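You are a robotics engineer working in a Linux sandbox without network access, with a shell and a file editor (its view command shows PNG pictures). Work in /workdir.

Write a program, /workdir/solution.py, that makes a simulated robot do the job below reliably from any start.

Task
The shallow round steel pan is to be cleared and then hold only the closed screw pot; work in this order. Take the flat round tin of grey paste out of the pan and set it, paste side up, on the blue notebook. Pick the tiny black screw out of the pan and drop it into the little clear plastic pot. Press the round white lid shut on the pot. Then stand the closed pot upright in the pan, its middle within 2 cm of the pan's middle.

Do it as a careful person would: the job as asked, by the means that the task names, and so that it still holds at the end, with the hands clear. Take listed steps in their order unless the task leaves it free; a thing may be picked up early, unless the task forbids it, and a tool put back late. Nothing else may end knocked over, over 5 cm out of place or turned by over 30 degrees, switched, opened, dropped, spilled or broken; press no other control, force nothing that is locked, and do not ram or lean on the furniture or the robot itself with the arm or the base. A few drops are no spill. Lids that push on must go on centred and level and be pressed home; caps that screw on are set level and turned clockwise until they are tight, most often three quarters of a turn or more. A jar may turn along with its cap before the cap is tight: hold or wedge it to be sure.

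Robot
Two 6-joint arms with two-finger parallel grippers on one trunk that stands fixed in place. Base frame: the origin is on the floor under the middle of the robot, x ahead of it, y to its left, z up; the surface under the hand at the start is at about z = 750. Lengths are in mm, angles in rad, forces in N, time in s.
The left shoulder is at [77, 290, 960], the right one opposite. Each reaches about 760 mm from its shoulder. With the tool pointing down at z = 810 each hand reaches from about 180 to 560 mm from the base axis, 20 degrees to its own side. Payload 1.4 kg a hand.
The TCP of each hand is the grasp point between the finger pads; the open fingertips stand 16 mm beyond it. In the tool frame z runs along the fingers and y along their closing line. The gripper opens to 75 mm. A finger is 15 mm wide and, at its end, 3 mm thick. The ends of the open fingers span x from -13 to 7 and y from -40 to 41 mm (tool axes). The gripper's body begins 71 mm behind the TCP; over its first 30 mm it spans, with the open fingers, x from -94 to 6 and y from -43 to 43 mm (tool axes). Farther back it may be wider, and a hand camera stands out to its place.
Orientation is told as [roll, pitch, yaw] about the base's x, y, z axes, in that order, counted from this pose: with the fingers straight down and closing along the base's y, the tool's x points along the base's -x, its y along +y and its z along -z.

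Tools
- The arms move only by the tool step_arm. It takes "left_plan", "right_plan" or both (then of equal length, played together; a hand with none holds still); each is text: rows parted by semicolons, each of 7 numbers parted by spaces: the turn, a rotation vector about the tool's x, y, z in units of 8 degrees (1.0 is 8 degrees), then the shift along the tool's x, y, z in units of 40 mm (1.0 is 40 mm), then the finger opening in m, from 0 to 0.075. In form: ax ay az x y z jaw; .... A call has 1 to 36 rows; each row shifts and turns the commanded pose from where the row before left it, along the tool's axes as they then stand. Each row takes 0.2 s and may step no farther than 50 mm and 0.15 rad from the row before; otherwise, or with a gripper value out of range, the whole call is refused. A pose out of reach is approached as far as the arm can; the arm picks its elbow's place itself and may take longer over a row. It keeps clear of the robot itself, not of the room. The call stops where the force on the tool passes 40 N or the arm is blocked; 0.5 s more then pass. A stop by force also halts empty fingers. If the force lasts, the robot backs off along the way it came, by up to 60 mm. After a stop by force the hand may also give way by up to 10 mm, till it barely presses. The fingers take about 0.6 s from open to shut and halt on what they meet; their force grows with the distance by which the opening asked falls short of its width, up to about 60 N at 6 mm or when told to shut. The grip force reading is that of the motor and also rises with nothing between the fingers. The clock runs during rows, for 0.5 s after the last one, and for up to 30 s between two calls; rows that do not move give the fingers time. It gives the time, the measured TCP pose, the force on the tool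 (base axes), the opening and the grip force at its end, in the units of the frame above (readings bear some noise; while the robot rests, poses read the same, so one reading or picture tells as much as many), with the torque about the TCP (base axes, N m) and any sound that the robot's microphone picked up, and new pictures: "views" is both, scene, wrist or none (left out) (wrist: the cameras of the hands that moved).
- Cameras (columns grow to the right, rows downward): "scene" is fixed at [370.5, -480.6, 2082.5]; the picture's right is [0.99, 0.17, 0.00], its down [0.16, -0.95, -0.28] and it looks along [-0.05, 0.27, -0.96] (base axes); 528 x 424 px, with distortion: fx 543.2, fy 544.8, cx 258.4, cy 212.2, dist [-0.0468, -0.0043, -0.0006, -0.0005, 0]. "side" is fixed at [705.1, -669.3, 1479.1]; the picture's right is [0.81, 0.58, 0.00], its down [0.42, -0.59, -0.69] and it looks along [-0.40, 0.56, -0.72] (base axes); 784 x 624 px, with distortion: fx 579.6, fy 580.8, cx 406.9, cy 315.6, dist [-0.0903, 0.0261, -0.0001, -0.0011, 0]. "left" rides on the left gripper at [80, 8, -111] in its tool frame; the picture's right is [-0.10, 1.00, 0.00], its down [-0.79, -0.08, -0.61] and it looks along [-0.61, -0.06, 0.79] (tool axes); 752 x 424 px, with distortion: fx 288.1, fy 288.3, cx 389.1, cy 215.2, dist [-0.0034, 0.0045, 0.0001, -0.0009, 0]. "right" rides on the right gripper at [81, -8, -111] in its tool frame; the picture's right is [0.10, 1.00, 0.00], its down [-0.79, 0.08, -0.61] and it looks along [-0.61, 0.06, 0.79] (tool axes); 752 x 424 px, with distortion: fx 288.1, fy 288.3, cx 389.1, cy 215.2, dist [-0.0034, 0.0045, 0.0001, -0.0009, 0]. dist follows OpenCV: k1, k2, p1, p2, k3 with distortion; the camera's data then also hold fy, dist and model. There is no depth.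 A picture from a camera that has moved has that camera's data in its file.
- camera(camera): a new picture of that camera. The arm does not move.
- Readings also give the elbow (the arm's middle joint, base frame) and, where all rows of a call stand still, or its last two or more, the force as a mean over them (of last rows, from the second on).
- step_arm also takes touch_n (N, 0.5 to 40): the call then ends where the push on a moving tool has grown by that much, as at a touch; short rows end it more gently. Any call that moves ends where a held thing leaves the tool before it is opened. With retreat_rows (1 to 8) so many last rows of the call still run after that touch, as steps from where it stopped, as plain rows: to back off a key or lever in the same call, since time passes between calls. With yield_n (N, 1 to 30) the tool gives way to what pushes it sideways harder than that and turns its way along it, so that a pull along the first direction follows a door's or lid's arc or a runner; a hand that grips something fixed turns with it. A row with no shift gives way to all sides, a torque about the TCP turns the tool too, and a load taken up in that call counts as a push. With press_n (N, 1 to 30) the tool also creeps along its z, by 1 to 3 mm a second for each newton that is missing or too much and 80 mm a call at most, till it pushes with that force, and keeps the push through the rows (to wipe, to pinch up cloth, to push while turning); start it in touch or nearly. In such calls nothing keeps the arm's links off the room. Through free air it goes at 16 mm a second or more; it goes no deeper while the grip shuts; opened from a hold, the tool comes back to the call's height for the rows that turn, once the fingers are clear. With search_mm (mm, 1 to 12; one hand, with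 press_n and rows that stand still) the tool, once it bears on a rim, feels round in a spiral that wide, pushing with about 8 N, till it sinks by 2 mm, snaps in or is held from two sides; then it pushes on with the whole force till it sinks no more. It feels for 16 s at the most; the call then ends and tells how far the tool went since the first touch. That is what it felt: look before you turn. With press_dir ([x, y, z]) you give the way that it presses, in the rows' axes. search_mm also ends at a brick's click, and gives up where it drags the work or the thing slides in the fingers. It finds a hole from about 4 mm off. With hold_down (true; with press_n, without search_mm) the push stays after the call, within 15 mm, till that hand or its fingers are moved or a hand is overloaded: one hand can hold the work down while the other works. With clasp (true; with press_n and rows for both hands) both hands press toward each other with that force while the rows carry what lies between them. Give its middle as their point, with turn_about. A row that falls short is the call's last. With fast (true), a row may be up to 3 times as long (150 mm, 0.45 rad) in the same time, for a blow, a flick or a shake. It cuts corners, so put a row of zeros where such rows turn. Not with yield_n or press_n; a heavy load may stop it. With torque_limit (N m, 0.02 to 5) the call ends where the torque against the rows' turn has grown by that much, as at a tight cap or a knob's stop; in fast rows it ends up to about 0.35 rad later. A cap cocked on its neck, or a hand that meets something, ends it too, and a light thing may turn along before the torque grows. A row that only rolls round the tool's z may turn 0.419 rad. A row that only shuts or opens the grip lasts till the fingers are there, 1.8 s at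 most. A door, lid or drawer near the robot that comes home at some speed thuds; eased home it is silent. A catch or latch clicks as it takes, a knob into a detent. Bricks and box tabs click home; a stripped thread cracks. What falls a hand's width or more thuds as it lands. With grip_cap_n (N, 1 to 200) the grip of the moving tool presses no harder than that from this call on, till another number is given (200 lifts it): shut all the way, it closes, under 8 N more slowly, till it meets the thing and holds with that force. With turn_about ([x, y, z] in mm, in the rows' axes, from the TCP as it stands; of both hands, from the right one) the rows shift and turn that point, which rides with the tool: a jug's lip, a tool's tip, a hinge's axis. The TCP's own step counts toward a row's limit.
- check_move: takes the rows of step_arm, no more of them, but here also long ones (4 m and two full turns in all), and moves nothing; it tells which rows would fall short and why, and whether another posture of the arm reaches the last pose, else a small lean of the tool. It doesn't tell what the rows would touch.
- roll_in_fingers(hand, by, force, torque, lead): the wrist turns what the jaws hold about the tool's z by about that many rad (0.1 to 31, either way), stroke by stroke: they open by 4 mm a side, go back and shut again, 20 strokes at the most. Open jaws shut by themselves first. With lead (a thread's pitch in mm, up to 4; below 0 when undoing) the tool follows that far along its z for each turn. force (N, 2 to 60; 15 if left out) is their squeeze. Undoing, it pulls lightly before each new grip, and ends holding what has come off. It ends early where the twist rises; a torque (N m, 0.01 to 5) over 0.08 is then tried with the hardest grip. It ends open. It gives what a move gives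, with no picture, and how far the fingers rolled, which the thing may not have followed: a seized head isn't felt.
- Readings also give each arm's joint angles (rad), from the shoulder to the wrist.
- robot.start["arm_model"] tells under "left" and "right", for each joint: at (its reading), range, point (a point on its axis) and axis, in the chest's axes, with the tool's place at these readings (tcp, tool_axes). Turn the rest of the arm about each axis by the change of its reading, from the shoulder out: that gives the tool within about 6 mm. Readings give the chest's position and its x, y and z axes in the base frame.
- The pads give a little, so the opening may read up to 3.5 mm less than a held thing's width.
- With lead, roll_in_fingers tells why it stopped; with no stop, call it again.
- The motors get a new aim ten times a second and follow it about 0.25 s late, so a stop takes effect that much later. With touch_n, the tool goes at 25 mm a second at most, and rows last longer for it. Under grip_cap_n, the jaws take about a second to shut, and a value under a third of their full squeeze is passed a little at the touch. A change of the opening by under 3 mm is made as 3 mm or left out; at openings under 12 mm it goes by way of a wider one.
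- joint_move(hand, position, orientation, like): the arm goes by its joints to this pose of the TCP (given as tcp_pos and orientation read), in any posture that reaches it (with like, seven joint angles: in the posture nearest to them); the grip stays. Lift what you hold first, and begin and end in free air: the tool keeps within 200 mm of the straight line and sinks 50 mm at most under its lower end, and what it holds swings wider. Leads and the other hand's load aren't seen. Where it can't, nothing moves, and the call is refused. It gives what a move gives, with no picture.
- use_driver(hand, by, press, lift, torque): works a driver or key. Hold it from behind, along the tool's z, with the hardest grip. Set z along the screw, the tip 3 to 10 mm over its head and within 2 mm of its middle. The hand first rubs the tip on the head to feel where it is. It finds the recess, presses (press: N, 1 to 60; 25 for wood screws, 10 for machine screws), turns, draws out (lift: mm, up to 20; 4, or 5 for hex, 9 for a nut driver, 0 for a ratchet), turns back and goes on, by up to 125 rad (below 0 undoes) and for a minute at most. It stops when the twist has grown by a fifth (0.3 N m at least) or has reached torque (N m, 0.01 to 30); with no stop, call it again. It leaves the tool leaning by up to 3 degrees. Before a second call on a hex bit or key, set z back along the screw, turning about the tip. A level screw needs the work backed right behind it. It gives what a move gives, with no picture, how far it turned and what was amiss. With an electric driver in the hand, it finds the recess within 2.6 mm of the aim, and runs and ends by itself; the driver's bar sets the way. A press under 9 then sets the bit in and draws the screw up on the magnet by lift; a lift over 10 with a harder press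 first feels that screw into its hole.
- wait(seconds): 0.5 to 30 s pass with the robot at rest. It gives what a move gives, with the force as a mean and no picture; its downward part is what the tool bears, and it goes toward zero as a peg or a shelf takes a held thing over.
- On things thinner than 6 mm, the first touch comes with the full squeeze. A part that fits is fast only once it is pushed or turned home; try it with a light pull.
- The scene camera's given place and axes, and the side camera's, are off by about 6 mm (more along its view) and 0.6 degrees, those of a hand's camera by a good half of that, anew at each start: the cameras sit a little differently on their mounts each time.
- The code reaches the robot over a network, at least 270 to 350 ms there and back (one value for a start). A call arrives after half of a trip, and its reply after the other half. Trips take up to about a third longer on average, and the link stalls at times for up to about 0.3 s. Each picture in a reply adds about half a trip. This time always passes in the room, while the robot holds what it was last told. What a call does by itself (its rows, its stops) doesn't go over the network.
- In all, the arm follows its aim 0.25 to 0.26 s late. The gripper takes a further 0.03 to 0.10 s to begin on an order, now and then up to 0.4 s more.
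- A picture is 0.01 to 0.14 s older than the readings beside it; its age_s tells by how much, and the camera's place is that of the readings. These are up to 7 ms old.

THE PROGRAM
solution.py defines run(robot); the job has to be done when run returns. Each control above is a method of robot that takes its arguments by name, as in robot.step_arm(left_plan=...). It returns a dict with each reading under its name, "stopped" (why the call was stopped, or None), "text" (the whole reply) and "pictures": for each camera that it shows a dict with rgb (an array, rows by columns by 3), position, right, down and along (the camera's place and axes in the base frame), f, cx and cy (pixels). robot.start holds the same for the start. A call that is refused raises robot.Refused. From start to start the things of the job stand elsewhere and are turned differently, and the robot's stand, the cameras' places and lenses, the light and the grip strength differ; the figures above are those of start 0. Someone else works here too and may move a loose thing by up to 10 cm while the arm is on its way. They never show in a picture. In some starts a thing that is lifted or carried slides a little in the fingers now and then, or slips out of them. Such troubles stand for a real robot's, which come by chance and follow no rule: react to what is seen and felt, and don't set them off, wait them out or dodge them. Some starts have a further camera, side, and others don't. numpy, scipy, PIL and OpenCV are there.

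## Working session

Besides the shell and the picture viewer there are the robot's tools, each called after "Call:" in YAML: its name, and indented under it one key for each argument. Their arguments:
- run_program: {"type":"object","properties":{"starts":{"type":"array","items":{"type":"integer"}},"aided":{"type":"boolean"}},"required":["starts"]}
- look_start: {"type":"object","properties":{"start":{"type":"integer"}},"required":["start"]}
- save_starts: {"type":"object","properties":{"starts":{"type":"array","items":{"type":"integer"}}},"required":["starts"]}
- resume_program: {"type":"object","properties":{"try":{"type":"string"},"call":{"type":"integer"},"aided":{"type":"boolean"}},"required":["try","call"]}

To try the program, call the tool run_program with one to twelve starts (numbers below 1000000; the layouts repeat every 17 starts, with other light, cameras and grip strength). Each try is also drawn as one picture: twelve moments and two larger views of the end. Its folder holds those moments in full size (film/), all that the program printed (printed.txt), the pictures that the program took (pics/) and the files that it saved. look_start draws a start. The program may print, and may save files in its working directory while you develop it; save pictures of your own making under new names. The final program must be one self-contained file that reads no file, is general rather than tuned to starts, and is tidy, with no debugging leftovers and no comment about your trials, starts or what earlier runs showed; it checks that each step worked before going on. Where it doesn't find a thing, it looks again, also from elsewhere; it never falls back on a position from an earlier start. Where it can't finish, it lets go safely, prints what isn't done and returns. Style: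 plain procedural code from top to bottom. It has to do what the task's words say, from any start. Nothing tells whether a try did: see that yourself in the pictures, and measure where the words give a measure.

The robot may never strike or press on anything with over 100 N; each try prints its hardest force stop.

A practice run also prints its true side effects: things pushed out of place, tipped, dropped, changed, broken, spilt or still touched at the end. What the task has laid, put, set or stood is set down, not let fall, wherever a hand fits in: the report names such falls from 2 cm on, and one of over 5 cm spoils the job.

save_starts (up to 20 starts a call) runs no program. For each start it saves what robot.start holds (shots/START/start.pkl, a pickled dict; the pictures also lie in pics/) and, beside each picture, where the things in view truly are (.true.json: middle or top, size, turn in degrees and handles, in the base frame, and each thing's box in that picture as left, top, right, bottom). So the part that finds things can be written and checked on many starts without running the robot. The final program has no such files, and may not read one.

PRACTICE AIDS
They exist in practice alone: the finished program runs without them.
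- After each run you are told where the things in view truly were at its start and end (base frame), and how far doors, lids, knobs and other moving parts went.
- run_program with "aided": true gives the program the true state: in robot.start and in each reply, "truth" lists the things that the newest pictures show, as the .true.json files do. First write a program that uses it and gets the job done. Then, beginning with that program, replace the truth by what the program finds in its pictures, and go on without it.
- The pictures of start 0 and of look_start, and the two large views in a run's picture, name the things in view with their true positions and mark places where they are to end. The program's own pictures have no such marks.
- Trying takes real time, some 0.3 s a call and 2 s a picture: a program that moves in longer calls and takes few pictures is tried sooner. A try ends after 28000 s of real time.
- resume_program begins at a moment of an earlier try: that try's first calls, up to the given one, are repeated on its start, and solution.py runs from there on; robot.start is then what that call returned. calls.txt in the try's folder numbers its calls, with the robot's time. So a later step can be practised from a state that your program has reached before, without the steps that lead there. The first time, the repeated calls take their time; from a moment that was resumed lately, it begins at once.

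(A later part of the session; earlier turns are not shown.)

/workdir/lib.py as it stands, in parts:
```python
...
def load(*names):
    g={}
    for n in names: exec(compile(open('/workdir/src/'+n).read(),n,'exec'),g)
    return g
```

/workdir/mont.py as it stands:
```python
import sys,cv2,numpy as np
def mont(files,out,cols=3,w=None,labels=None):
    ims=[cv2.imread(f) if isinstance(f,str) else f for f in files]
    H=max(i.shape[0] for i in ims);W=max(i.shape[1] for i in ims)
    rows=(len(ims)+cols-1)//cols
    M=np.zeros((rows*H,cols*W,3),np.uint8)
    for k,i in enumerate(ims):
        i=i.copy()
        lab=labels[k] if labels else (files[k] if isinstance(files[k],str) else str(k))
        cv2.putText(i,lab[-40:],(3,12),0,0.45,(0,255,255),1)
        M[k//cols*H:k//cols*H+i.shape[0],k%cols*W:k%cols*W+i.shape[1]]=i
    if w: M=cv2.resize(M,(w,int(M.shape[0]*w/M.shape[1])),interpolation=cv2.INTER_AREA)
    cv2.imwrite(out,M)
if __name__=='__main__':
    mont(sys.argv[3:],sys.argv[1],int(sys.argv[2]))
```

```bash
cd /workdir && cat src/b_see.py
```

```text
# ---------------------------------------------------------------- finding things

# A thing is known by one circle: its radius, its height over the foot and how it stands out.
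PAN = dict(name="pan", radius=56.5, height=31.0, shade="grey", form="disc", step=0.15, sure=0.6)
TIN = dict(name="tin", radius=20.6, height=12.0, shade="light", form="rim", step=0.12, sure=0.42,
           width=42.0, squeeze=20, pinch=2.0)
POT = dict(name="pot", radius=16.1, height=15.3, shade="white", form="ring", step=0.12, sure=0.45)
LID = dict(name="lid", radius=18.5, height=7.2, shade="white", form="disc", step=0.3, sure=0.55,
           width=37.0, squeeze=25, pinch=0.5)
SHUT_POT = dict(LID, name="shut pot", height=23.7, pinch=11.0)
SCREW = dict(name="screw", height=4.0, width=5.0, squeeze=20)
PAN_FLOOR, NOTEBOOK_TOP = TABLE + 10, TABLE + 13
POT_FLOOR, POT_SEAT, POT_MOUTH = 3.0, 17.5, 21.0  # over the pot's foot; a loose lid rests at the seat
CARRY_HEIGHT, LOOK_HEIGHT = TABLE + 41, TABLE + 70
AROUND = np.array([[np.cos(a), np.sin(a)] for a in np.arange(40) * np.pi / 20])


def shade(view, kind):
    """A picture in which colourless ("grey") or bright colourless ("white") things are light."""
    red, green, blue = cv2.split(view["rgb"].astype(np.float32))
    if kind == "light":
        return np.log(red + green + blue + 60)
    if kind == "grey":
        return np.log((blue + 15) / (red + 15))
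    return (blue - 0.45 * red) / float(np.median(red[view["free"] > 0]))


def from_above(view, image, xs, ys, z):
    """A picture as it falls on a level plane, and where the camera sees that plane."""
    pixels = project(view, level_grid(xs, ys, z))
    return sample(image, pixels), sample(view["free"].astype(np.float32), pixels) > 0.99


def contrast(thing, inner, on, outer):
    if thing["form"] == "disc":
        return inner - outer
    return on - (np.maximum(inner, outer) if thing["form"] == "ring" else (inner + outer) / 2)


def find_circle(view, thing, near, spread, foot=TABLE):
    """Middle of a thing's circle within spread (x, y) of near, and the share of it that shows."""
    z, radius, image = foot + thing["height"], thing["radius"], shade(view, thing["shade"])
    edge, band = int(radius) + 6, np.clip(1.5 * (view["centre"][2] - z) / view["lens"][0, 0], 2.5, 4.0)
    xs, ys = (np.arange(-int(s) - edge, int(s) + edge + 1) + n for n, s in zip(near, np.broadcast_to(spread, 2)))
    flat, seen = from_above(view, blur(image, 0.6), xs, ys, z)
    flat[~seen] = np.nan
    votes = count = 0
    for way in AROUND:
        steps = [np.rint(way * (radius + d)).astype(int) + edge for d in (-band, 0, band)]
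        parts = [flat[i:i + len(xs) - 2 * edge, j:j + len(ys) - 2 * edge] for i, j in steps]
        vote = np.tanh(contrast(thing, *parts) / thing["step"])
        votes, count = votes + np.nan_to_num(vote), count + np.isfinite(vote)
    score = votes / np.maximum(count, 0.7 * len(AROUND))
    i, j = np.unravel_index(score.argmax(), score.shape)
    middle, radius = fit_circle(view, image, thing, np.array([xs[i + edge], ys[j + edge]]), z)
    return middle, radius, float(score[i, j])


def fit_circle(view, image, thing, middle, z):
    """Middle and radius of a circle to a fraction of a pixel."""
    radius, image = thing["radius"], blur(image, 0.6)
    for reach in (3.0, 1.5):
        along = np.arange(-reach - 2, reach + 2.01, 0.1)
        spots = middle + AROUND[:, None] * (radius + along)[None, :, None]
        pixels = project(view, np.dstack([spots, np.full(spots.shape[:2], z)]))
        cut = cv2.GaussianBlur(sample(image, pixels), (0, 0), 3, sigmaY=0.01)
        if thing["form"] == "disc":
            size = cut[:, 14:-26] - cut[:, 26:-14]
        else:
            size = cut[:, 20:-20] - (cut[:, :-40] + cut[:, 40:]) / 2
        peak = size.argmax(1)
        weight = np.tanh(np.maximum(size.max(1), 0) / thing["step"]) * (peak > 0) * (peak < size.shape[1] - 1)
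        weight *= sample(view["free"].astype(np.float32), pixels).min(1) > 0.99
        model, change = np.c_[AROUND, np.ones(len(AROUND))], np.zeros(3)
        for scale in (2.0, 1.0, 0.5, 0.3, 0.3):
            trust = weight / (1 + ((along[20 + peak] - model @ change) / scale) ** 2)
            change = np.linalg.solve(model.T * trust @ model + 0.05 * np.eye(3), model.T * trust @ along[20 + peak])
        middle, radius = middle + change[:2], radius + change[2]
    return middle, radius


def find_slide(view, thing, foot):
    """How much lower than foot a held round thing hangs, by the far edge of its top, and how surely."""
    away = (foot - view["centre"])[:2]
    ways = np.c_[AROUND, np.zeros(len(AROUND))][AROUND @ away > 0.6 * norm(away)]
    slides, image = np.arange(-3, 7.1, 0.25), blur(shade(view, "grey"), 0.6)
    tops = foot + (thing["height"] - slides)[:, None, None] * UP
    inner, outer = (sample(image, project(view, tops + ways * (thing["radius"] + d))) for d in (-1.2, 1.2))
    score = np.tanh((inner - outer) / 0.4).mean(1)
    weight = np.maximum(score - 0.7 * score.max(), 1e-9)
    return float(slides @ weight / weight.sum()), float(score.max())


def dark_spots(view, xs, ys, z):
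    """How much darker than all around it each place of a level plane is, for spots of a screw's size."""
    flat, seen = from_above(view, shade(view, "light"), xs, ys, z)
    rim = np.where(seen, blur(flat, 1.5), np.nan)
    sides = np.array([np.roll(rim, np.rint(way * 8.5).astype(int), (0, 1)) for way in AROUND[::2]])
    return np.nan_to_num(np.sort(sides, 0)[2] - blur(flat, 2.4)) * seen * (np.isnan(sides).sum(0) < 7)


def find_spot(views, near, spread, foot):
    """The best dark spot within spread of near that two views agree on, and its strength."""
    xs, ys = (np.arange(-spread - 6, spread + 6.1, 0.5) + n for n in near)
    marks = [cv2.dilate(dark_spots(view, xs, ys, foot + 3), np.ones((3, 3))) for view in views]
    score = blur(np.sort(marks, 0)[-2], 1.0)
    inside = np.hypot(*np.meshgrid(xs - near[0], ys - near[1], indexing="ij")) < spread
    i, j = np.unravel_index(np.where(inside, score, -9).argmax(), score.shape)
    part = np.maximum(score[i - 5:i + 6, j - 5:j + 6] - score[i, j] / 3, 0) + 1e-9
    return np.array([xs[i - 5:i + 6] @ part.sum(1), ys[j - 5:j + 6] @ part.sum(0)]) / part.sum(), float(score[i, j])


def notebook_room(view):
    """Outline of the notebook's visible part, the map's places and how far each lies inside it."""
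    xs, ys = np.arange(MAP_X[0] - 60, MAP_X[1], 2.0), np.arange(*MAP_Y, 2.0)
    flat, seen = from_above(view, view["rgb"].astype(np.float32), xs, ys, NOTEBOOK_TOP)
    red, green, blue = cv2.split(blur(flat, 0.8))
    cover = seen & (blue > 1.3 * red + 5) & (blue > 1.2 * green) & (blue - green > 1.1 * (green - red))
    cover = cv2.morphologyEx(cover.astype(np.uint8), cv2.MORPH_OPEN, np.ones((7, 7)))
    patches = cv2.findContours(cover, cv2.RETR_EXTERNAL, cv2.CHAIN_APPROX_SIMPLE)[0]
    hull = cv2.convexHull(max(patches, key=cv2.contourArea))[:, 0] if patches else np.zeros((3, 2), np.int32)
    inside = cv2.fillConvexPoly(np.zeros_like(cover), hull, 1)
    room = 2 * cv2.distanceTransform(np.pad(inside, 1), cv2.DIST_L2, 5)[1:-1, 1:-1]
    outline = np.c_[xs[hull[:, 1]], ys[hull[:, 0]]].astype(np.float32)
    return outline, level_grid(xs, ys, 0)[..., :2].reshape(-1, 2), room.ravel()


def find_fingers(view, arm):
    """Where the open fingers truly sit under the hand's camera, from the outlines of their ends."""
    corners = np.array([(-29.7, 0.5, -11.4), (-5.7, -0.2, 16.2), (6.3, -0.2, 14.6), (6.3, 2.3, 14.6), (7.7, 5.5, -9.4)])
    spots, ways = [], []
    for side in (1, -1):
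        shape = (corners + [0, arm["gap"] / 2, 0]) * [1, side, 1]
        for start, end, count in zip(shape, shape[1:], (8, 4, 3, 10)):
            spots += [start + (end - start) * (k + 1) / (count + 1) for k in range(count)]
            ways += [side * (end - start) / norm(end - start)] * count
    view = dict(view, centre=arm["camera"][0], axes=arm["camera"][1])
    along = project(view, np.add(spots, ways)) - project(view, spots)
    out = (along[:, ::-1] * [1, -1] / np.linalg.norm(along, axis=1)[:, None]).astype(np.float32)
    image, mount = blur(view["rgb"].max(2).astype(np.float32), 0.7), np.zeros(3)
    for step, count in ((1.0, 10), (0.2, 7)):
        trials = mount + step * np.mgrid[(slice(-count, count + 1),) * 3].reshape(3, -1).T
        pixels = project(view, spots + trials[:, None])
        score = np.tanh((sample(image, pixels + out) - sample(image, pixels - out)) / 60).mean(1)
        mount = trials[score.argmax()]
    return mount, float(score.max())
```

```bash
cd /workdir && cat src/c_job.py
```

```text
def overhead(robot):
    return new_view(robot.camera(camera="scene")["pictures"]["scene"])


def apart(one, other):
    return norm(np.subtract(one[:2], other[:2]))


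def depth_inside(outline, xy):
    return cv2.pointPolygonTest(outline, (float(xy[0]), float(xy[1])), True)


def ground(table, xy):
    """Height of what a thing stands on at this place."""
    if apart(xy, table["pan"]) < 50:
        return PAN_FLOOR
    return NOTEBOOK_TOP if depth_inside(table["cover"], xy) > 0 else TABLE


def see_near(table, view, thing, spread=12):
    """Look for a thing close to its last place, and note where it is."""
    place = table[thing["name"]]
    middle, radius, score = find_circle(view, thing, place[:2], spread, place[2])
    found = score > thing["sure"] and abs(radius / thing["radius"] - 1) < 0.06
    if found:
        table[thing["name"]] = point(middle, place[2])
    if found and thing is PAN and score > 0.75 and view["centre"][2] < TABLE + 250:
        table["scales"].append(radius / PAN["radius"])
    return found


def see(table, view, thing, spread=130):
    """Look for a thing near its last place, then all around on whatever it may stand."""
    if spread == 130 and see_near(table, view, thing):
        return True
    near, best = table[thing["name"]][:2], thing["sure"] + 0.05
    areas = [(near, spread, TABLE)]
    if thing is not PAN:
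        areas += [(table["pan"][:2], 30, PAN_FLOOR), (near, spread, NOTEBOOK_TOP)]
    if thing is LID:
        areas += [(table["pot"][:2], 8, table["pot"][2] + POT_SEAT)]
    for centre, reach, foot in areas:
        middle, radius, score = find_circle(view, thing, centre, reach, foot)
        score -= 3 * max(abs(radius / thing["radius"] - 1) - 0.03, 0)
        if score > best and (thing is PAN or reach == 8 or ground(table, middle) == foot):
            table[thing["name"]], best = point(middle, foot), score
    return best > thing["sure"] + 0.05


def see_notebook(table, view):
    """Note the notebook's outline and a place well inside it; what still holds good is kept."""
    outline, places, room = notebook_room(view)
    if room.max() < 35:
        return False
    if "cover" not in table or min(depth_inside(table["cover"], corner) for corner in outline) < -15:
        table["cover"] = outline
    if depth_inside(outline, table["notebook"]) < 32:
        table["notebook"] = point(places[room > room.max() - 3].mean(0), NOTEBOOK_TOP)
    return True


# ---------------------------------------------------------------- choosing how to reach

def bearing(arm, xy):
    out = xy[:2] - arm["points"][0][:2]
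    return np.degrees(np.arctan2(out[1], out[0]))


def lean_for(arm, xy, heading=None):
    """The least forward lean that reaches a place; a well bent elbow is worth some lean."""
    for lean in range(3, 35, 3):
        rot = attitude(bearing(arm, xy) if heading is None else heading, lean)
        tries = [inverse(arm, *to_read(arm, point(xy, z) - tip_offset(rot), rot), arm["at"], 0.06) for z in (755, 815)]
        if all(miss < 0.1 and q[2] > 1.0 - lean / 60 for q, miss in tries):
            return lean
    return 36


def facing(arm, xy, least_lean=0):
    """The hand's attitude over a place: a held thing stays level, an empty hand leans as it needs."""
    load = arm["load"]
    lean = load["lean"] if load and load["thing"] is not SCREW else max(lean_for(arm, xy), least_lean)
    return attitude(bearing(arm, xy), lean)


def room_for_fingers(table, place, rot, jaw):
    """How far the open fingers stay from the pan's wall, from its rim and from the other things."""
    others = [table[name] for name in ("tin", "pot", "lid") if apart(table[name], place) > 10]
    rooms = []
    for up, wall in ((0, 46), (TABLE + PAN["height"] - place[2], PAN["radius"] - 2)):
        section = np.array([(8, 2.5 + 0.16 * up, -up), (8, 0, -up), (-0.45 * up, 2, -up), (-6 - 0.9 * up, 0, -up)])
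        section += [0, jaw / 2, 0]
        ends = (place + np.vstack([section, section * [1, -1, 1]]) @ rot.T)[:, :2]
        out = np.linalg.norm(ends - table["pan"][:2], axis=1)
        rooms.append(wall - out.max() if apart(place, table["pan"]) < 50 else out.min() - PAN["radius"] - 3)
        rooms += [np.linalg.norm(ends - other[:2], axis=1).min() - 23 for other in others if up == 0]
    return min(rooms)


def stance(table, arm, place, least_lean=0):
    """The attitude for picking up at a place: room for the fingers first, then an easy reach."""
    options = []
    for swerve in (0, 15, -15, 30, -30, 50, -50, 70, -70):
        heading = bearing(arm, place) + swerve
        lean = max(lean_for(arm, place, heading), least_lean)
        room = room_for_fingers(table, place, attitude(heading, lean), arm["jaw"])
        options.append((0.2 * lean + 0.05 * abs(swerve) - min(room, 3), heading, lean))
        if room >= 3 and swerve == 0:
            break
    return attitude(*min(options)[1:])


# ---------------------------------------------------------------- skills of one hand

def rise(robot, arm, z):
    for _ in range(3):
        low = tips(arm)[2]
        if low < z - 4:
            move(robot, arm, point(tips(arm), z), pose(arm)[1], 6.0 if low < CARRY_HEIGHT else 20.0)


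def park(robot, arm):
    if not arm["parked"]:
        rise(robot, arm, TABLE + 100)
        move(robot, arm, [270, SIDE[arm["hand"]] * 430, 955], attitude(0, 0), 35.0)
        arm["parked"] = True


def sweep(robot, table, arm):
    """Hand pictures of the table on the arm's own side, from one place after another."""
    side = SIDE[arm["hand"]]
    arm["parked"], arm["jaw"] = False, 75.0
    for x, y, z, lean in ((420, 160, 905, -8), (330, 150, 885, -12), (450, 300, 880, 0), (440, 40, 880, 5)):
        move(robot, arm, [x, side * y, z], attitude(-side * 15, lean))
        yield look(robot, table, arm)


def make_ready(robot, table, arm):
    """Map the table in front of a hand, and measure where its fingers sit under its camera."""
    mounts = []
    for view in sweep(robot, table, arm):
        mount, score = find_fingers(view, arm)
        if score > 0.4:
            mounts.append(mount)
        if len(mounts) >= 2 and view["placed"]:
            arm["mount"], arm["ready"] = np.median(mounts, 0), True
            return
    raise Trouble("the %s hand's camera does not find its bearings" % arm["hand"])


def choose_arm(robot, table, arms, *places):
    """The arm that reaches all the places more easily; the other one gets out of the way."""
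    arm, other = sorted(arms, key=lambda arm: max(lean_for(arm, xy) for xy in places) + 9 * arm["parked"])
    park(robot, other)
    if not arm["ready"]:
        make_ready(robot, table, arm)
    arm["parked"] = False
    return arm


def travel_height(arm):
    """Height of the fingertips on the way: what they hold just clears the pan."""
    return tips_for(arm, CARRY_HEIGHT * UP)[2] if arm["load"] else LOOK_HEIGHT


def check_load(arm):
    thing = arm["load"] and arm["load"]["thing"]
    if thing and not max(thing["width"] - 6, 1.2) < arm["gap"] < thing["width"] + 3:
        raise Trouble("the %s is not in the fingers" % thing["name"])


def look_past_load(robot, table, arm):
    """A hand picture in which the load is marked as hiding the table; a slide of it is noted."""
    check_load(arm)
    view, load = look(robot, table, arm), arm["load"]
    if load and load["thing"] is not SCREW:
        slide, score = find_slide(view, load["thing"], load_foot(arm))
        if score > 0.35 and abs(slide) > 1.5:
            load["offset"], load["slide"] = load["offset"] + pose(arm)[1].T @ (slide * UP), load["slide"] + slide
    if load:
        rim = load_foot(arm) + np.c_[AROUND, np.zeros(len(AROUND))] * (load["thing"]["width"] / 2 + 1)
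        hide(view, np.vstack([rim, rim + UP * load["thing"]["height"]]))
    return view


def visit(robot, table, arm, xy, rot, z=None):
    """Go over a place and look from there."""
    if apart(xy, tips(arm)) > 15:
        rise(robot, arm, travel_height(arm))
    move_exactly(robot, arm, point(xy, z or travel_height(arm)), rot, 14.0 if arm["load"] else 25.0)
    return look_past_load(robot, table, arm)


def lookouts(robot, table, arm, place):
    """Hand pictures of a place and its surroundings, each from somewhere else."""
    for ahead, aside in ((0, 0), (30, 0), (15, 70), (15, -70), (-70, 80), (-70, -80), (-130, 0), (90, 0)):
        spot = place + swing(arm, place) @ [ahead, aside, 0]
        reach = arm["load"]["lean"] + 6 if arm["load"] else 33
        if spot[0] > 220 and lean_for(arm, spot) <= reach:
            yield visit(robot, table, arm, spot, facing(arm, spot))


def come_over(robot, table, arm, name, sees, plan):
    """Hover over a thing; follow it if it has been moved. Returns the hand's attitude there."""
    for _ in range(5):
        rot, beyond = plan(table[name]), swing(arm, table[name])[:, 0] * 15 * bool(arm["load"])
        view = visit(robot, table, arm, table[name] + beyond, rot)
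        if name != "pan":
            see(table, view, PAN)
        if sees(view):
            if apart(table[name] + beyond, tips(arm)) < 18 and view["placed"]:
                return rot
        elif not (sees(overhead(robot)) or any(sees(other) or sees(overhead(robot))
                                               for other in lookouts(robot, table, arm, table[name]))):
            raise Trouble("the %s is not to be seen" % name)
    raise Trouble("the hand does not get over the " + name)


def come_over_thing(robot, table, arm, thing, plan=None):
    return come_over(robot, table, arm, thing["name"], lambda view: see(table, view, thing),
                     plan or (lambda place: facing(arm, place)))


def settle(robot, table, arm, aim, rot, within, within_height=2.5):
    """Inch the fingertips to aim() till a picture shows them there."""
    inch(robot, arm, aim(), rot)
    for attempt in range(10):
        view = look_past_load(robot, table, arm)
        miss, patience = aim() - tips(arm), 1 + 0.1 * attempt
        if abs(miss[2]) > within_height * patience or norm(miss[:2]) > 8:
            inch(robot, arm, aim(), rot)
        elif norm(miss[:2]) > within * patience:
            nudge(robot, arm, miss)
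        else:
            return view
    raise Trouble("the hand does not come to rest where it should")


def touch_down(robot, table, arm, tip, rot, within, slack, give=0.0):
    """Lower the fingertips lightly to within slack of the height of tip, or within give if they bear there."""
    for beyond in (1.5, 3.0, 4.5, 6.0, 7.5):
        before = tips(arm)[2]
        inch(robot, arm, tip - beyond * UP, rot)
        look_past_load(robot, table, arm)
        if apart(tips(arm), tip) > within:
            inch(robot, arm, point(tip, tips(arm)[2] + 2), rot)
        elif tips(arm)[2] - tip[2] < (max(slack, give) if before - tips(arm)[2] < 0.7 else slack):
            return
    raise Trouble("the hand does not get down where it should")


def close_on(robot, table, arm, thing):
    """Grip a thing between the fingers, lift it, and note how it sits: the jaws centre it between them."""
    place = table[thing["name"]]
    arm["load"] = {"thing": thing, "from": place, "offset": np.zeros(3), "slide": 0.0,
                   "lean": np.degrees(np.arcsin(abs(pose(arm)[1][2, 0])))}
    grip(robot, arm, 0.0, grip_cap_n=thing["squeeze"])
    check_load(arm)
    look(robot, table, arm)
    arm["load"]["offset"] = pose(arm)[1].T @ (tips(arm) - place) * [1, 0, 1]
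    rise(robot, arm, travel_height(arm))
    check_load(arm)


def load_foot(arm):
    return tips(arm) - pose(arm)[1] @ arm["load"]["offset"]


def tips_for(arm, foot):
    """Where the fingertips are when the held thing has its foot at a place."""
    return foot + pose(arm)[1] @ arm["load"]["offset"]


def take(robot, table, arm, thing, *goals):
    """Pick up a round thing by its sides, leaning enough to set it down level at the goals."""
    name, least_lean = thing["name"], max(lean_for(arm, goal) for goal in goals)
    arm["jaw"] = thing["width"] + 13
    for _ in range(3):
        rot = come_over_thing(robot, table, arm, thing, lambda place: stance(table, arm, place, least_lean))
        top = table[name] + thing["height"] * UP
        if (see_near(table, visit(robot, table, arm, top, rot, top[2] + 19), thing, 8) and
                see_near(table, settle(robot, table, arm, lambda: point(table[name], top[2] + 5), rot, 1.5, 3.5), thing, 8)):
            break
    else:
        raise Trouble("the %s does not stay in its place" % name)
    touch_down(robot, table, arm, table[name] + thing["pinch"] * UP, rot, 3.5, 1.5)
    close_on(robot, table, arm, thing)


def release(robot, arm):
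    load, arm["load"] = arm["load"], None
    grip(robot, arm, load["thing"]["width"] + 12)
    inch(robot, arm, tips(arm) + 12 * UP, pose(arm)[1])
    rise(robot, arm, CARRY_HEIGHT + 10)


def set_down(robot, table, arm, place, rot):
    settle(robot, table, arm, lambda: tips_for(arm, place + 9 * UP), rot, 4.0, 4.5)
    touch_down(robot, table, arm, tips_for(arm, place - UP), rot, 6.0, 2.5, 9.0)
    table[arm["load"]["thing"]["name"]] = place
    release(robot, arm)


def free_hand(robot, table, arm):
    """After a mishap: put back what is still held, or note where it was lost, and lift the hand."""
    load = arm["load"]
    if load:
        try:
            check_load(arm)
            rot = facing(arm, load["from"])
            visit(robot, table, arm, load["from"], rot)
            set_down(robot, table, arm, load["from"], rot)
        except Trouble:
            if arm["load"]:
                table[load["thing"]["name"]] = point(tips(arm), ground(table, tips(arm)))
                release(robot, arm)
    if not arm["parked"]:
        rise(robot, arm, LOOK_HEIGHT)


# ---------------------------------------------------------------- the four steps

def move_tin(robot, table, arms):
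    arm = choose_arm(robot, table, arms, table["tin"], table["notebook"])
    take(robot, table, arm, TIN, table["notebook"])
    rot = come_over(robot, table, arm, "notebook", lambda view: see_notebook(table, view), lambda place: facing(arm, place))
    set_down(robot, table, arm, table["notebook"], rot)
    view = visit(robot, table, arm, table["tin"], rot)
    if not (see_notebook(table, view) and see_near(table, view, TIN) and depth_inside(table["cover"], table["tin"]) > 22):
        raise Trouble("the tin does not stand on the notebook")


def find_screw(robot, table, arm):
    """Look from several places till two views agree on the screw: in the pan, in the pot or beside them."""
    views = []
    for view in lookouts(robot, table, arm, table["screw"]):
        views.append(view)
        see(table, view, PAN)
        see_near(table, view, POT)
        areas = [(table["pan"], 43, PAN_FLOOR), (table["pot"], 12, table["pot"][2] + POT_FLOOR)]
        if len(views) > 3:
            areas.append((table["screw"], 80, TABLE))
        for near, spread, foot in areas if len(views) > 1 else []:
            spot, strength = find_spot(views, near[:2], spread, foot)
            if strength > 0.14 and (spread == 12 or ground(table, spot) == foot):
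                table["screw"] = point(spot, foot)
                return
    raise Trouble("the screw is not to be seen")


def pot_screw(robot, table, arms):
    arm = choose_arm(robot, table, arms, table["screw"], table["pot"])
    arm["jaw"] = 22.0
    find_screw(robot, table, arm)
    screw = table["screw"]
    if apart(screw, table["pot"]) < 13:
        return
    rot = stance(table, arm, screw)
    visit(robot, table, arm, screw, rot)
    visit(robot, table, arm, screw, rot, screw[2] + 22)
    settle(robot, table, arm, lambda: screw + 7 * UP, rot, 1.5, 3.5)
    touch_down(robot, table, arm, screw, rot, 2.5, 1.3)
    close_on(robot, table, arm, SCREW)
    rot = come_over_thing(robot, table, arm, POT)
    if not see_near(table, settle(robot, table, arm, lambda: table["pot"] + (POT_MOUTH + 4) * UP, rot, 2.5), POT, 4):
        raise Trouble("the pot is no longer under the screw")
    table["screw"] = table["pot"]
    release(robot, arm)
    find_screw(robot, table, arm)
    if apart(table["screw"], table["pot"]) >= 13:
        raise Trouble("the screw fell beside the pot")


def press(robot, arm, force, **options):
    play(robot, arm, [arm["aim"]] * 10, press_n=force, press_dir=(arm["read"][1].T @ -UP).tolist(), **options)


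def seat_lid(robot, table, arm, rot):
    """Lower the held lid over the pot's mouth; if it catches on the rim, feel round till it sinks."""
    pot = table["pot"]
    settle(robot, table, arm, lambda: tips_for(arm, pot + (POT_MOUTH + 9) * UP), rot, 3.0, 3.5)
    settle(robot, table, arm, lambda: tips_for(arm, pot + (POT_MOUTH + 2.5) * UP), rot, 0.5, 1.5)
    for beyond in (0.0, 1.5):
        inch(robot, arm, tips_for(arm, pot + (POT_SEAT - beyond) * UP), rot)
        look_past_load(robot, table, arm)
        if load_foot(arm)[2] < pot[2] + POT_SEAT + 1.5:
            return
    try:
        press(robot, arm, 12, search_mm=3)
    except Trouble:
        check_load(arm)
    look_past_load(robot, table, arm)
    if not arm["snapped"] and (load_foot(arm)[2] > pot[2] + POT_SEAT + 1.8 or apart(load_foot(arm), pot) > 5):
        raise Trouble("the lid does not sink over the pot's mouth")


def shut_pot(robot, table, arms):
    """Press the lid home while it is held, and try it by lifting: the pot has to come along."""
    arm = choose_arm(robot, table, arms, table["lid"], table["pot"], table["pan"])
    take(robot, table, arm, LID, table["pot"], table["pan"])
    load, arm["snapped"] = arm["load"], False
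    load["from"] = table["lid's place"]
    seat_lid(robot, table, arm, come_over_thing(robot, table, arm, POT))
    for force in (12, 18, 25, 32):
        if not arm["snapped"]:
            press(robot, arm, force)
    rise(robot, arm, travel_height(arm) + POT_SEAT)
    if see_near(table, look_past_load(robot, table, arm), POT) or not arm["snapped"]:
        raise Trouble("the lid does not hold on the pot")
    table["shut pot"] = table["pot"]
    load.update({"thing": SHUT_POT, "from": table["pot"], "offset": load["offset"] + pose(arm)[1].T @ ((POT_SEAT - 1) * UP)})


def stand_pot(robot, table, arms):
    arm = next((arm for arm in arms if arm["load"]), None)
    if arm and arm["load"]["slide"] > 2.5:
        raise Trouble("the pot hangs by the very edge of its lid")
    if not arm:
        arm = choose_arm(robot, table, arms, table["shut pot"], table["pan"])
        take(robot, table, arm, SHUT_POT, table["pan"])
    rot = come_over_thing(robot, table, arm, PAN)
    set_down(robot, table, arm, point(table["pan"], PAN_FLOOR), rot)
    view = visit(robot, table, arm, table["pan"], rot)
    if not (see(table, view, PAN) and see_near(table, view, SHUT_POT) and apart(table["shut pot"], table["pan"]) < 14):
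        raise Trouble("the pot does not stand in the middle of the pan")


def survey(robot, table, arms):
    """With the arms out of the way, find the things from above; look closer for those that do not show."""
    for arm in arms:
        park(robot, arm)
    scene = table["scene"] = overhead(robot)
    read_table(scene)
    add_to_map(table, scene)
    for name in ("notebook", "pan", "pot", "lid"):
        table[name] = point((450, 60), TABLE)
    missing = [PAN, POT, LID]
    if not see_notebook(table, scene):
        raise Trouble("no notebook")
    missing = [thing for thing in missing if not see(table, scene, thing, (190, 400))]
    for arm in arms if missing else []:
        for view in sweep(robot, table, arm):
            missing = [thing for thing in missing if not see(table, view, thing, (190, 400))]
        park(robot, arm)
    if missing:
        raise Trouble("the %s is not to be seen" % missing[0]["name"])
    table["tin"] = table["screw"] = point(table["pan"], PAN_FLOOR)
    table["lid's place"] = table["lid"]
    see_near(table, scene, TIN, 30)


def run(robot):
    arms, table = [new_arm(robot.start, hand) for hand in SIDE], {"scales": []}
    steps = [(survey, "finding the things"), (move_tin, "setting the tin on the notebook"),
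             (pot_screw, "dropping the screw into the pot"), (shut_pot, "pressing the lid shut"),
             (stand_pot, "standing the pot in the pan")]
    failures = 0
    while steps and failures < 5:
        try:
            for arm in arms if failures else []:
                free_hand(robot, table, arm)
            steps[0][0](robot, table, arms)
            steps, failures = steps[1:], 0
        except (Trouble, robot.Refused) as trouble:
            print("While %s: %s." % (steps[0][1], trouble))
            failures += 1
    for arm in arms:
        free_hand(robot, table, arm)
        park(robot, arm)
    print("Not done: %s." % ", ".join(words for _, words in steps) if steps else "The job is done.")
```

```bash
cd /workdir && cat src/harness.py mk.sh tr.sh lib.py ds.py crops.py; ls; ls runs | tail -30
```

```text
# ======== dev harness
import pickle as _pk, traceback as _tb, time as _tm, sys as _sys
_run = run
VIEWS = []; MOVES = []; TRUTH = {}
_SHORT = {'thermal paste tin': 'tin', 'screw pot': 'pot', 'screw pot lid': 'lid', 'cover screw': 'screw', 'steel parts dish': 'pan', 'notebook': 'book'}
_LOG = open('trace.txt', 'w')
def _say(*a):
    _print(*a, file=_LOG, flush=True)
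def _chain(n=2):
    f = _sys._getframe(n); names = []
    while f and f.f_code.co_name != 'run':
        if f.f_code.co_name not in ('<lambda>', '<genexpr>', 'look', 'f', 'look_past_load', 'come_over_thing'): names.append(f.f_code.co_name)
        f = f.f_back
    return '/'.join(names[::-1][:4])
_look = look
def look(robot, table, arm, *a, **k):
    v = _look(robot, table, arm, *a, **k)
    tag = _chain()
    VIEWS.append(dict(hand=arm['hand'], call=len(robot.log)-1, centre=v['centre'], axes=v['axes'], placed=v['placed'], agree=v.get('agree'), pose=pose(arm), read=arm['read'], gap=arm['gap'], mount=arm['mount'], tag=tag, load=arm['load'] and dict(arm['load']), places={n: table[n] for n in ('pan', 'tin', 'pot', 'lid', 'screw', 'shut pot', 'notebook') if n in table}))
    ch = ''
    for t in robot.log[-1][2].get('truth', []):
        n = _SHORT.get(t['name'])
        if n and 'centre' in t and TRUTH.get(n) != (t['centre'], t['tilt']):
            TRUTH[n] = (t['centre'], t['tilt']); ch += ' %s%s/%d' % (n, [int(c) for c in t['centre']], t['tilt'])
    _say('%3d %s %-42s %s tips %s lean %.0f gap %.1f |%s' % (len(robot.log), arm['hand'][0], tag, v.get('agree') if v['placed'] else 'UNPLACED %s' % (v.get('agree'),), tips(arm), np.degrees(np.arccos(-pose(arm)[1][2, 2])), arm['gap'], ch))
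    return v
_fc = find_circle
def find_circle(view, thing, near, spread, foot=TABLE):
    r = _fc(view, thing, near, spread, foot)
    if thing is not PAN or r[2] < 0.8: _say('        %s%s %s foot %d -> %s r%.2f s%.2f' % (thing['name'], ' (scene)' * int(view['centre'][2] > 1200), np.max(spread), foot, r[0], r[1], r[2]))
    return r
_fs = find_spot
def find_spot(views, near, spread, foot):
    r = _fs(views, near, spread, foot); _say('        spot n%d %s foot %d -> %s s%.2f' % (len(views), spread, foot, r[0], r[1])); return r
_fsl = find_slide
def find_slide(view, thing, foot):
    r = _fsl(view, thing, foot)
    if abs(r[0]) > 1.5 and r[1] > 0.35: _say('    slide %.1f s%.2f' % r)
    return r
_play = play
def play(robot, arm, aims, **o):
    q0 = arm['q']
    try:
        _play(robot, arm, aims, **o)
    finally:
        MOVES.append(dict(hand=arm['hand'], tag=_chain(), call=len(robot.log), q0=q0, aims=np.array(aims), q=arm['q'], bias=arm['bias'], kind=_sys._getframe(1).f_code.co_name))
        if 'press_n' in o: _say('    press', o['press_n'], tips(arm), robot.log[-1][2][arm['hand'] + '_contact_force'])
_print = print
def print(*a):
    _print(*a); _print('>>>', *a, file=_LOG, flush=True)
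class _Rec:
    def __init__(s, robot):
        s._r = robot; s.start = robot.start; s.Refused = robot.Refused; s.log = []
    def __getattr__(s, name):
        def f(**k):
            r = getattr(s._r, name)(**k)
            s.log.append((name, k, r))
            if r.get('stopped') or 'out of reach' in r['text'] or 'heard' in r['text']:
                m = '   [call %d t=%s] %s' % (len(s.log), r.get('time_s'), ' | '.join(l for l in r['text'].split('\n') if not l.startswith(('left_', 'right_', 'chest', 'time_s', 'left joints', 'right joints'))))
                print(m.replace('; the commanded pose is now the measured one', '').replace('stopped in ', ''))
            return r
        return f
def run(robot):
    rec = _Rec(robot); t = _tm.process_time()
    np.set_printoptions(precision=1, suppress=True, linewidth=200)
    try:
        _run(rec)
    except Exception as e:
        print('EXC', repr(e), _tb.format_exc()[-300:] if not isinstance(e, Trouble) else ''); _say(_tb.format_exc())
    print('cpu', round(_tm.process_time() - t))
    _pk.dump((robot.start, rec.log, VIEWS), open('log.pkl', 'wb')); _pk.dump(MOVES, open('moves.pkl', 'wb'))
#!/bin/bash
cd /workdir/src; cat "$@" > ../solution.py; python3 -m py_compile ../solution.py
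#!/bin/bash
# tr.sh RUN_START [from] [to]: short trace between call numbers
grep -v '^        ' /workdir/runs/$1/trace.txt | sed -e 's/  */ /g' -e 's/ [0-9]*\/[0-9]* \(0\.[0-9]*\) tips/ \1/' -e 's/come_over\/visit/over/' -e 's/touch_down/td/' -e 's/move_tin/T/' -e 's/pot_screw/S/' -e 's/shut_pot/L/' -e 's/stand_pot/P/' -e 's/ lean / l/' -e 's/ gap / g/' -e 's/choose_arm\/make_ready\///' | awk -v a=${2:-0} -v b=${3:-99999} '{ if ($1+0>0) n=$1+0; if (n>=a && n<=b) print }' | cut -c1-170
import pickle,sys,glob,time
def load(*names):
    g={}
    for n in names: exec(compile(open('/workdir/src/'+n).read(),n,'exec'),g)
    return g
import pickle,glob,numpy as np,cv2
from lib import load
def dataset(G, pat='runs/006_start*'):
    out=[]
    for d in sorted(glob.glob(pat)):
        start,log,views=pickle.load(open(d+'/log.pkl','rb'))
        arms={h:G['new_arm'](start,h) for h in ('left','right')}
        scene=[G['new_view'](r['pictures']['scene']) for n,k,r in log if n=='camera' and k['camera']=='scene']
        V=[]
        th={t['name']:t for t in start.get('truth',[])}
        last=0
        for v in views:
            for n,k,r in log[last:v['call']+1]:
                th.update({t['name']:t for t in r.get('truth',[])})
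            last=v['call']
            r=log[v['call']][2]
            w=G['new_view'](r['pictures'][v['hand']])
            a=dict(arms[v['hand']]); a['read']=v['read']; a['gap']=v['gap']; a['mount']=v['mount']
            w['raw']=(w['centre'],w['axes'])
            G['hide_gripper'](w,a)
            w.update(centre=v['centre'],axes=v['axes'],tag=v['tag'],hand=v['hand'],pose=v['pose'],gap=v['gap'],read=v['read'],placed=v['placed'],truth=dict(th),arm=a,call=v['call'])
            V.append(w)
        out.append(dict(name=d.split('/')[-1],start=start,log=log,views=V,scene=scene,arms=arms))
    return out
def where(t): return np.array(t.get('centre',t.get('top')),float)
import sys,pickle,cv2,numpy as np
from mont import mont
# crops.py run out cols tagprefix...   (or call numbers)
d=sys.argv[1]; start,log,views=pickle.load(open('runs/'+d+'/log.pkl','rb'))
ims=[];labs=[]
for v in views:
    if any(v['tag'].startswith(t) or t==str(v['call']+1) for t in sys.argv[4:]):
        im=log[v['call']][2]['pictures'][v['hand']]['rgb'][95:265,290:490,::-1]
        ims.append(cv2.resize(im,None,fx=2,fy=2,interpolation=cv2.INTER_CUBIC)); labs.append('%d %s'%(v['call']+1,v['tag']))
mont(ims,sys.argv[2],int(sys.argv[3]),labels=labs)
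__pycache__
an1.py
an10.py
an11.py
an12.py
an13.py
an14.py
an15.py
an16.py
an17.py
an18.py
an19.py
an2.py
an20.py
an21.py
an22.py
an23.py
an24.py
an3.py
an4.py
an5.py
an6.py
an7.py
an8.py
an9.py
ba.py
crops.py
dev.py
ds.py
kin.py
lib.py
loc.py
mk.sh
mont.py
pics
runs
shots
solution.py
src
src_v0
start0
summ.py
t1.py
t2.py
tr.sh
v
vis.py
006_start19
006_start20
006_start21
006_start23
006_start24
006_start5
007_start24
007_start5
008_start24
009_start24
010_start24
010_start5
011_start24
011_start5
012_start20
012_start24
012_start5
013_start101
013_start102
013_start103
013_start20
014_start102
014_start104
014_start20
015_start105
015_start106
015_start107
015_start108
015_start109
015_start20
```

```bash
cd /workdir && for s in 20 106 107; do echo == $s; grep -n "stand_pot" -A3 runs/015_start$s/trace.txt | cut -c1-170 | head -60; done | head -150
```

```text
== 20
87:111 l stand_pot/come_over/visit                  166/180 0.91 tips [433.8  29.2 812.2] lean 3 gap 36.0 | screw[416, 29, 801]/60 pot[416, 28, 806]/2 lid[416, 28, 816]/2
88:113 l stand_pot/set_down/settle                  138/152 0.93 tips [413.7  27.1 779.7] lean 1 gap 36.0 | screw[396, 26, 769]/59 pot[396, 26, 774]/2 lid[397, 26, 784]/2
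89:115 l stand_pot/set_down/settle                  134/147 0.93 tips [415.2  22.6 782.6] lean 2 gap 36.0 | screw[398, 22, 772]/60 pot[398, 22, 777]/1 lid[398, 21, 787]/1
90:117 l stand_pot/set_down/touch_down              125/135 0.94 tips [417.3  21.1 776.9] lean 3 gap 36.0 | screw[400, 20, 766]/61 pot[400, 20, 771]/1 lid[400, 20, 781]/1
91:122 l stand_pot/visit                            185/195 0.93 tips [413.8  22.7 820.3] lean 2 gap 49.2 | pot[400, 20, 771]/0 lid[400, 20, 781]/0
92-        shut pot 12 foot 760 -> [416.7  21.8] r18.49 s0.44
93->>> While standing the pot in the pan: the pot does not stand in the middle of the pan.
94:124 l stand_pot/take/come_over/visit             175/187 0.94 tips [416.6  23.  817.9] lean 3 gap 49.2 |
95-        shut pot 12 foot 760 -> [419.   14.3] r19.35 s0.43
96-        shut pot 130 foot 750 -> [420.4  18.2] r19.39 s0.44
97-        shut pot 30 foot 760 -> [419.   14.2] r19.30 s0.43
--
103:127 l stand_pot/take/come_over/lookouts          175/189 0.93 tips [415.8  20.6 821.7] lean 3 gap 49.2 |
104-        shut pot 12 foot 760 -> [419.4  13.3] r18.17 s0.40
105-        shut pot 130 foot 750 -> [420.2  18.4] r19.25 s0.43
106-        shut pot 30 foot 760 -> [419.5  13.3] r18.16 s0.40
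--
112:130 l stand_pot/take/come_over/lookouts          151/165 0.93 tips [439.    3.5 820.2] lean 6 gap 49.2 |
113-        shut pot 12 foot 760 -> [416.4  21.9] r18.65 s0.71
114:132 l stand_pot/take/come_over/visit             180/189 0.95 tips [416.1  22.3 818.8] lean 3 gap 49.2 |
115-        shut pot 12 foot 760 -> [416.6  21.9] r18.43 s0.44
116-        shut pot 130 foot 750 -> [420.5  18.2] r19.47 s0.46
117-        shut pot 30 foot 760 -> [416.6  21.8] r18.42 s0.44
--
123:135 l stand_pot/take/come_over/lookouts          179/190 0.94 tips [415.8  23.3 820.8] lean 3 gap 49.2 |
124-        shut pot 12 foot 760 -> [417.4  13. ] r18.51 s0.40
125-        shut pot 130 foot 750 -> [420.3  18.3] r19.31 s0.43
126-        shut pot 30 foot 760 -> [416.9  13.5] r19.12 s0.40
--
132:138 l stand_pot/take/come_over/lookouts          144/158 0.94 tips [439.9   1.8 817.9] lean 6 gap 49.2 |
133-        shut pot 12 foot 760 -> [416.5  21.8] r18.62 s0.73
134:140 l stand_pot/take/come_over/visit             185/196 0.95 tips [417.4  22.  823.1] lean 3 gap 49.2 |
135-        shut pot 12 foot 760 -> [420.3  12. ] r18.09 s0.41
136-        shut pot 130 foot 750 -> [420.4  18.2] r19.56 s0.46
137-        shut pot 30 foot 760 -> [419.2  12.3] r18.66 s0.40
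--
143:143 l stand_pot/take/come_over/lookouts          181/189 0.95 tips [418.4  22.2 820.3] lean 3 gap 49.2 |
144-        shut pot 12 foot 760 -> [416.8  21.9] r18.58 s0.42
145-        shut pot 130 foot 750 -> [420.4  18.2] r19.43 s0.46
146-        shut pot 30 foot 760 -> [420.3  11.8] r19.13 s0.42
--
152:146 l stand_pot/take/come_over/lookouts          151/165 0.94 tips [439.5   1.7 819.4] lean 6 gap 49.2 |
153-        shut pot 12 foot 760 -> [416.5  21.8] r18.61 s0.74
154:148 l stand_pot/take/come_over/visit             186/195 0.95 tips [415.7  21.6 817.1] lean 3 gap 49.2 |
155-        shut pot 12 foot 760 -> [419.1  15.1] r19.43 s0.41
156-        shut pot 130 foot 750 -> [420.4  18.2] r19.41 s0.44
157-        shut pot 30 foot 760 -> [418.7  14.8] r19.06 s0.41
--
163:151 l stand_pot/take/come_over/lookouts          181/190 0.95 tips [416.3  23.9 822.3] lean 3 gap 49.2 |
164-        shut pot 12 foot 760 -> [419.8  13.6] r17.83 s0.41
165-        shut pot 130 foot 750 -> [420.3  18.2] r19.33 s0.44
166-        shut pot 30 foot 760 -> [419.8  13.6] r17.80 s0.41
--
172:154 l stand_pot/take/come_over/lookouts          147/158 0.94 tips [438.6   3.1 818.4] lean 6 gap 49.2 |
173-        shut pot 12 foot 760 -> [416.5  21.8] r18.61 s0.72
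174:156 l stand_pot/take/come_over/visit             181/192 0.95 tips [417.8  21.6 822. ] lean 3 gap 49.2 |
175-        shut pot 12 foot 760 -> [416.7  21.8] r18.53 s0.41
176-        shut pot 130 foot 750 -> [420.5  18.2] r19.61 s0.47
177-        shut pot 30 foot 760 -> [416.7  21.8] r18.54 s0.41
--
== 106
83:105 l stand_pot/come_over/visit                  141/149 0.91 tips [458.6  11.2 817.7] lean 9 gap 36.0 | screw[458, 7, 808]/63 pot[460, 8, 813]/4 lid[460, 7, 823]/4
84:107 l stand_pot/set_down/settle                  112/122 0.91 tips [440.7  28.  782.4] lean 8 gap 36.0 | screw[440, 24, 773]/62 pot[442, 25, 778]/5 lid[443, 24, 787]/5
85:109 l stand_pot/set_down/settle                  111/121 0.91 tips [446.9  24.5 782.6] lean 10 gap 36.0 | screw[446, 20, 773]/62 pot[448, 21, 778]/3 lid[449, 21, 788]/
86:111 l stand_pot/set_down/touch_down              106/116 0.91 tips [447.8  23.8 776.5] lean 10 gap 36.0 | screw[447, 20, 767]/62 pot[449, 20, 772]/3 lid[450, 20, 782]/
87:116 l stand_pot/visit                            155/175 0.92 tips [446.7  26.4 814.7] lean 8 gap 49.0 | screw[447, 20, 766]/61 pot[449, 21, 771]/0 lid[449, 20, 781]/0
88-        shut pot 12 foot 760 -> [445.7  25.5] r18.15 s0.50
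89->>> While standing the pot in the pan: the pot does not stand in the middle of the pan.
90:119 l stand_pot/take/come_over/visit             155/175 0.92 tips [447.1  26.  819.3] lean 9 gap 49.0 |
91-        shut pot 12 foot 760 -> [445.7  25.6] r18.16 s0.52
92-        shut pot 130 foot 750 -> [453.4  62.1] r18.76 s0.53
93-        shut pot 30 foot 760 -> [445.7  25.6] r18.17 s0.52
--
99:122 l stand_pot/take/come_over/lookouts          172/191 0.92 tips [444.5  25.3 818.3] lean 9 gap 49.0 |
100-        shut pot 12 foot 760 -> [438.1  17.3] r18.56 s0.46
101-        shut pot 130 foot 750 -> [450.5  63.2] r17.65 s0.54
102-        shut pot 30 foot 760 -> [454.7  47.3] r17.35 s0.49
--
108:125 l stand_pot/take/come_over/lookouts          125/137 0.91 tips [472.1   6.8 821. ] lean 15 gap 49.0 |
109-        shut pot 12 foot 760 -> [445.6  25.7] r18.06 s0.51
110-        shut pot 130 foot 750 -> [342.1 -89. ] r17.96 s0.47
111-        shut pot 30 foot 760 -> [447.7  24.8] r20.00 s0.51
--
117:128 l stand_pot/take/come_over/lookouts          138/154 0.90 tips [499.3  73.2 819.8] lean 12 gap 49.0 |
118-        shut pot 12 foot 760 -> [445.5  25.6] r18.19 s0.86
119:130 l stand_pot/take/come_over/visit             179/195 0.92 tips [444.9  24.7 822.6] lean 9 gap 49.0 |
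120-        shut pot 12 foot 760 -> [439.   16.2] r18.04 s0.45
121-        shut pot 130 foot 750 -> [449.9  63.1] r17.81 s0.56
122-        shut pot 30 foot 760 -> [455.7  46.5] r17.26 s0.53
--
128:133 l stand_pot/take/come_over/lookouts          173/190 0.93 tips [444.4  25.7 817.8] lean 9 gap 49.0 |
129-        shut pot 12 foot 760 -> [445.7  25.4] r18.19 s0.51
130-        shut pot 130 foot 750 -> [451.3  61.5] r19.30 s0.53
131-        shut pot 30 foot 760 -> [445.7  25.4] r18.19 s0.51
--
137:136 l stand_pot/take/come_over/lookouts          125/129 0.92 tips [470.4   8.4 821.7] lean 15 gap 49.0 |
138-        shut pot 12 foot 760 -> [448.3  24.2] r20.87 s0.50
139-        shut pot 130 foot 750 -> [464.5  39.1] r18.04 s0.47
140-        shut pot 30 foot 760 -> [448.4  24.3] r20.92 s0.50
--
146:139 l stand_pot/take/come_over/lookouts          135/151 0.91 tips [498.7  74.4 818.2] lean 12 gap 49.0 |
147-        shut pot 12 foot 760 -> [445.5  25.5] r18.22 s0.85
148:141 l stand_pot/take/come_over/visit             180/192 0.93 tips [443.7  26.2 817.3] lean 9 gap 49.0 |
149-        shut pot 12 foot 760 -> [445.7  25.5] r18.15 s0.50
150-        shut pot 130 foot 750 -> [451.8  61.5] r19.33 s0.55
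151-        shut pot 30 foot 760 -> [445.7  25.5] r18.16 s0.50
--
157:144 l stand_pot/take/come_over/lookouts          172/187 0.93 tips [446.3  26.  821.5] lean 9 gap 49.0 |
158-        shut pot 12 foot 760 -> [445.7  25.5] r18.15 s0.47
159-        shut pot 130 foot 750 -> [450.8  63.2] r17.69 s0.54
160-        shut pot 30 foot 760 -> [455.7  46.6] r17.36 s0.51
--
166:147 l stand_pot/take/come_over/lookouts          140/147 0.93 tips [469.3   8.1 818.9] lean 15 gap 49.0 |
167-        shut pot 12 foot 760 -> [445.3  25.9] r17.79 s0.55
168-        shut pot 130 foot 750 -> [342.6 -89. ] r18.22 s0.48
169-        shut pot 30 foot 760 -> [445.3  25.9] r17.79 s0.55
--
175:150 l stand_pot/take/come_over/lookouts          134/155 0.92 tips [500.6  74.4 822.4] lean 13 gap 49.0 |
176-        shut pot 12 foot 760 -> [445.5  25.6] r18.22 s0.86
177:152 l stand_pot/take/come_over/visit             182/190 0.93 tips [444.3  25.8 819.8] lean 9 gap 49.0 |
178-        shut pot 12 foot 760 -> [439.7  17.5] r18.47 s0.46
== 107
87:130 l stand_pot/come_over/visit                  152/180 0.84 tips [497.9  58.9 816.4] lean 8 gap 36.0 | screw[516, 67, 807]/61 pot[508, 68, 813]/5 lid[509, 68, 822]/5
88:132 l stand_pot/set_down/settle                  138/155 0.87 tips [490.7  61.8 784.4] lean 7 gap 36.0 | screw[509, 69, 774]/61 pot[501, 71, 780]/5 lid[502, 71, 790]/5
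89:134 l stand_pot/set_down/settle                  130/149 0.88 tips [490.   59.3 783.9] lean 8 gap 36.0 | screw[508, 67, 774]/60 pot[500, 69, 780]/5 lid[501, 69, 789]/5
90:136 l stand_pot/set_down/touch_down              125/145 0.87 tips [489.3  57.9 776.6] lean 8 gap 36.0 | screw[508, 65, 767]/60 pot[499, 67, 772]/5 lid[500, 67, 782]/5
91:141 l stand_pot/visit                            168/192 0.86 tips [487.   55.  817.7] lean 7 gap 49.0 | screw[508, 65, 766]/61 pot[499, 67, 771]/0 lid[499, 67, 781]/0
92-        shut pot 12 foot 760 -> [491.   56.8] r18.06 s0.52
93->>> While standing the pot in the pan: the pot does not stand in the middle of the pan.
94:143 l stand_pot/take/come_over/visit             167/191 0.88 tips [490.3  59.1 814.8] lean 8 gap 49.0 |
95-        shut pot 12 foot 760 -> [491.   56.9] r18.12 s0.51
96-        shut pot 130 foot 750 -> [505.5  75.8] r17.01 s0.51
97-        shut pot 30 foot 760 -> [499.4  75.6] r17.52 s0.53
--
103:146 l stand_pot/take/come_over/lookouts          175/196 0.87 tips [491.6  56.7 822.3] lean 9 gap 49.0 |
104-        shut pot 12 foot 760 -> [490.9  56.8] r18.09 s0.49
105-        shut pot 130 foot 750 -> [505.4  74. ] r18.24 s0.53
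106-        shut pot 30 foot 760 -> [499.8  74.2] r17.79 s0.55
--
112:149 l stand_pot/take/come_over/lookouts          144/162 0.88 tips [514.3  44.  816.8] lean 15 gap 49.0 |
113-        shut pot 12 foot 760 -> [491.  57.] r18.07 s0.60
114:151 l stand_pot/take/come_over/visit             184/201 0.87 tips [491.3  56.  823. ] lean 9 gap 49.0 |
115-        shut pot 12 foot 760 -> [497.3  67.6] r17.97 s0.50
116-        shut pot 130 foot 750 -> [506.3  72.6] r18.09 s0.53
117-        shut pot 30 foot 760 -> [500.1  73.4] r18.06 s0.53
--
123:154 l stand_pot/take/come_over/lookouts          169/192 0.89 tips [491.6  59.7 820.6] lean 9 gap 49.0 |
124-        shut pot 12 foot 760 -> [497.4  69.2] r19.35 s0.51
125-        shut pot 130 foot 750 -> [504.9  75.5] r17.94 s0.55
```

```bash
cd /workdir && cat > an25.py <<'EOF'
import pickle,cv2,numpy as np
from mont import mont
ims=[];labs=[]
for s in (20,106,107,108,109):
    start,log,views=pickle.load(open('runs/015_start%d/log.pkl'%s,'rb'))
    vs=[v for v in views if v['tag'].startswith('stand_pot/visit') or v['tag'].startswith('stand_pot/take')]
    for v in [vs[0],vs[3],vs[5] if len(vs)>5 else vs[-1]]:
        im=log[v['call']][2]['pictures'][v['hand']]['rgb'][130:330,270:510,::-1]
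        ims.append(cv2.resize(im,None,fx=1.6,fy=1.6,interpolation=cv2.INTER_CUBIC)); labs.append('%d %d'%(s,v['call']+1))
mont(ims,'v/a25.png',3,labels=labs)
EOF
python3 an25.py
```

```text
(no output)
```

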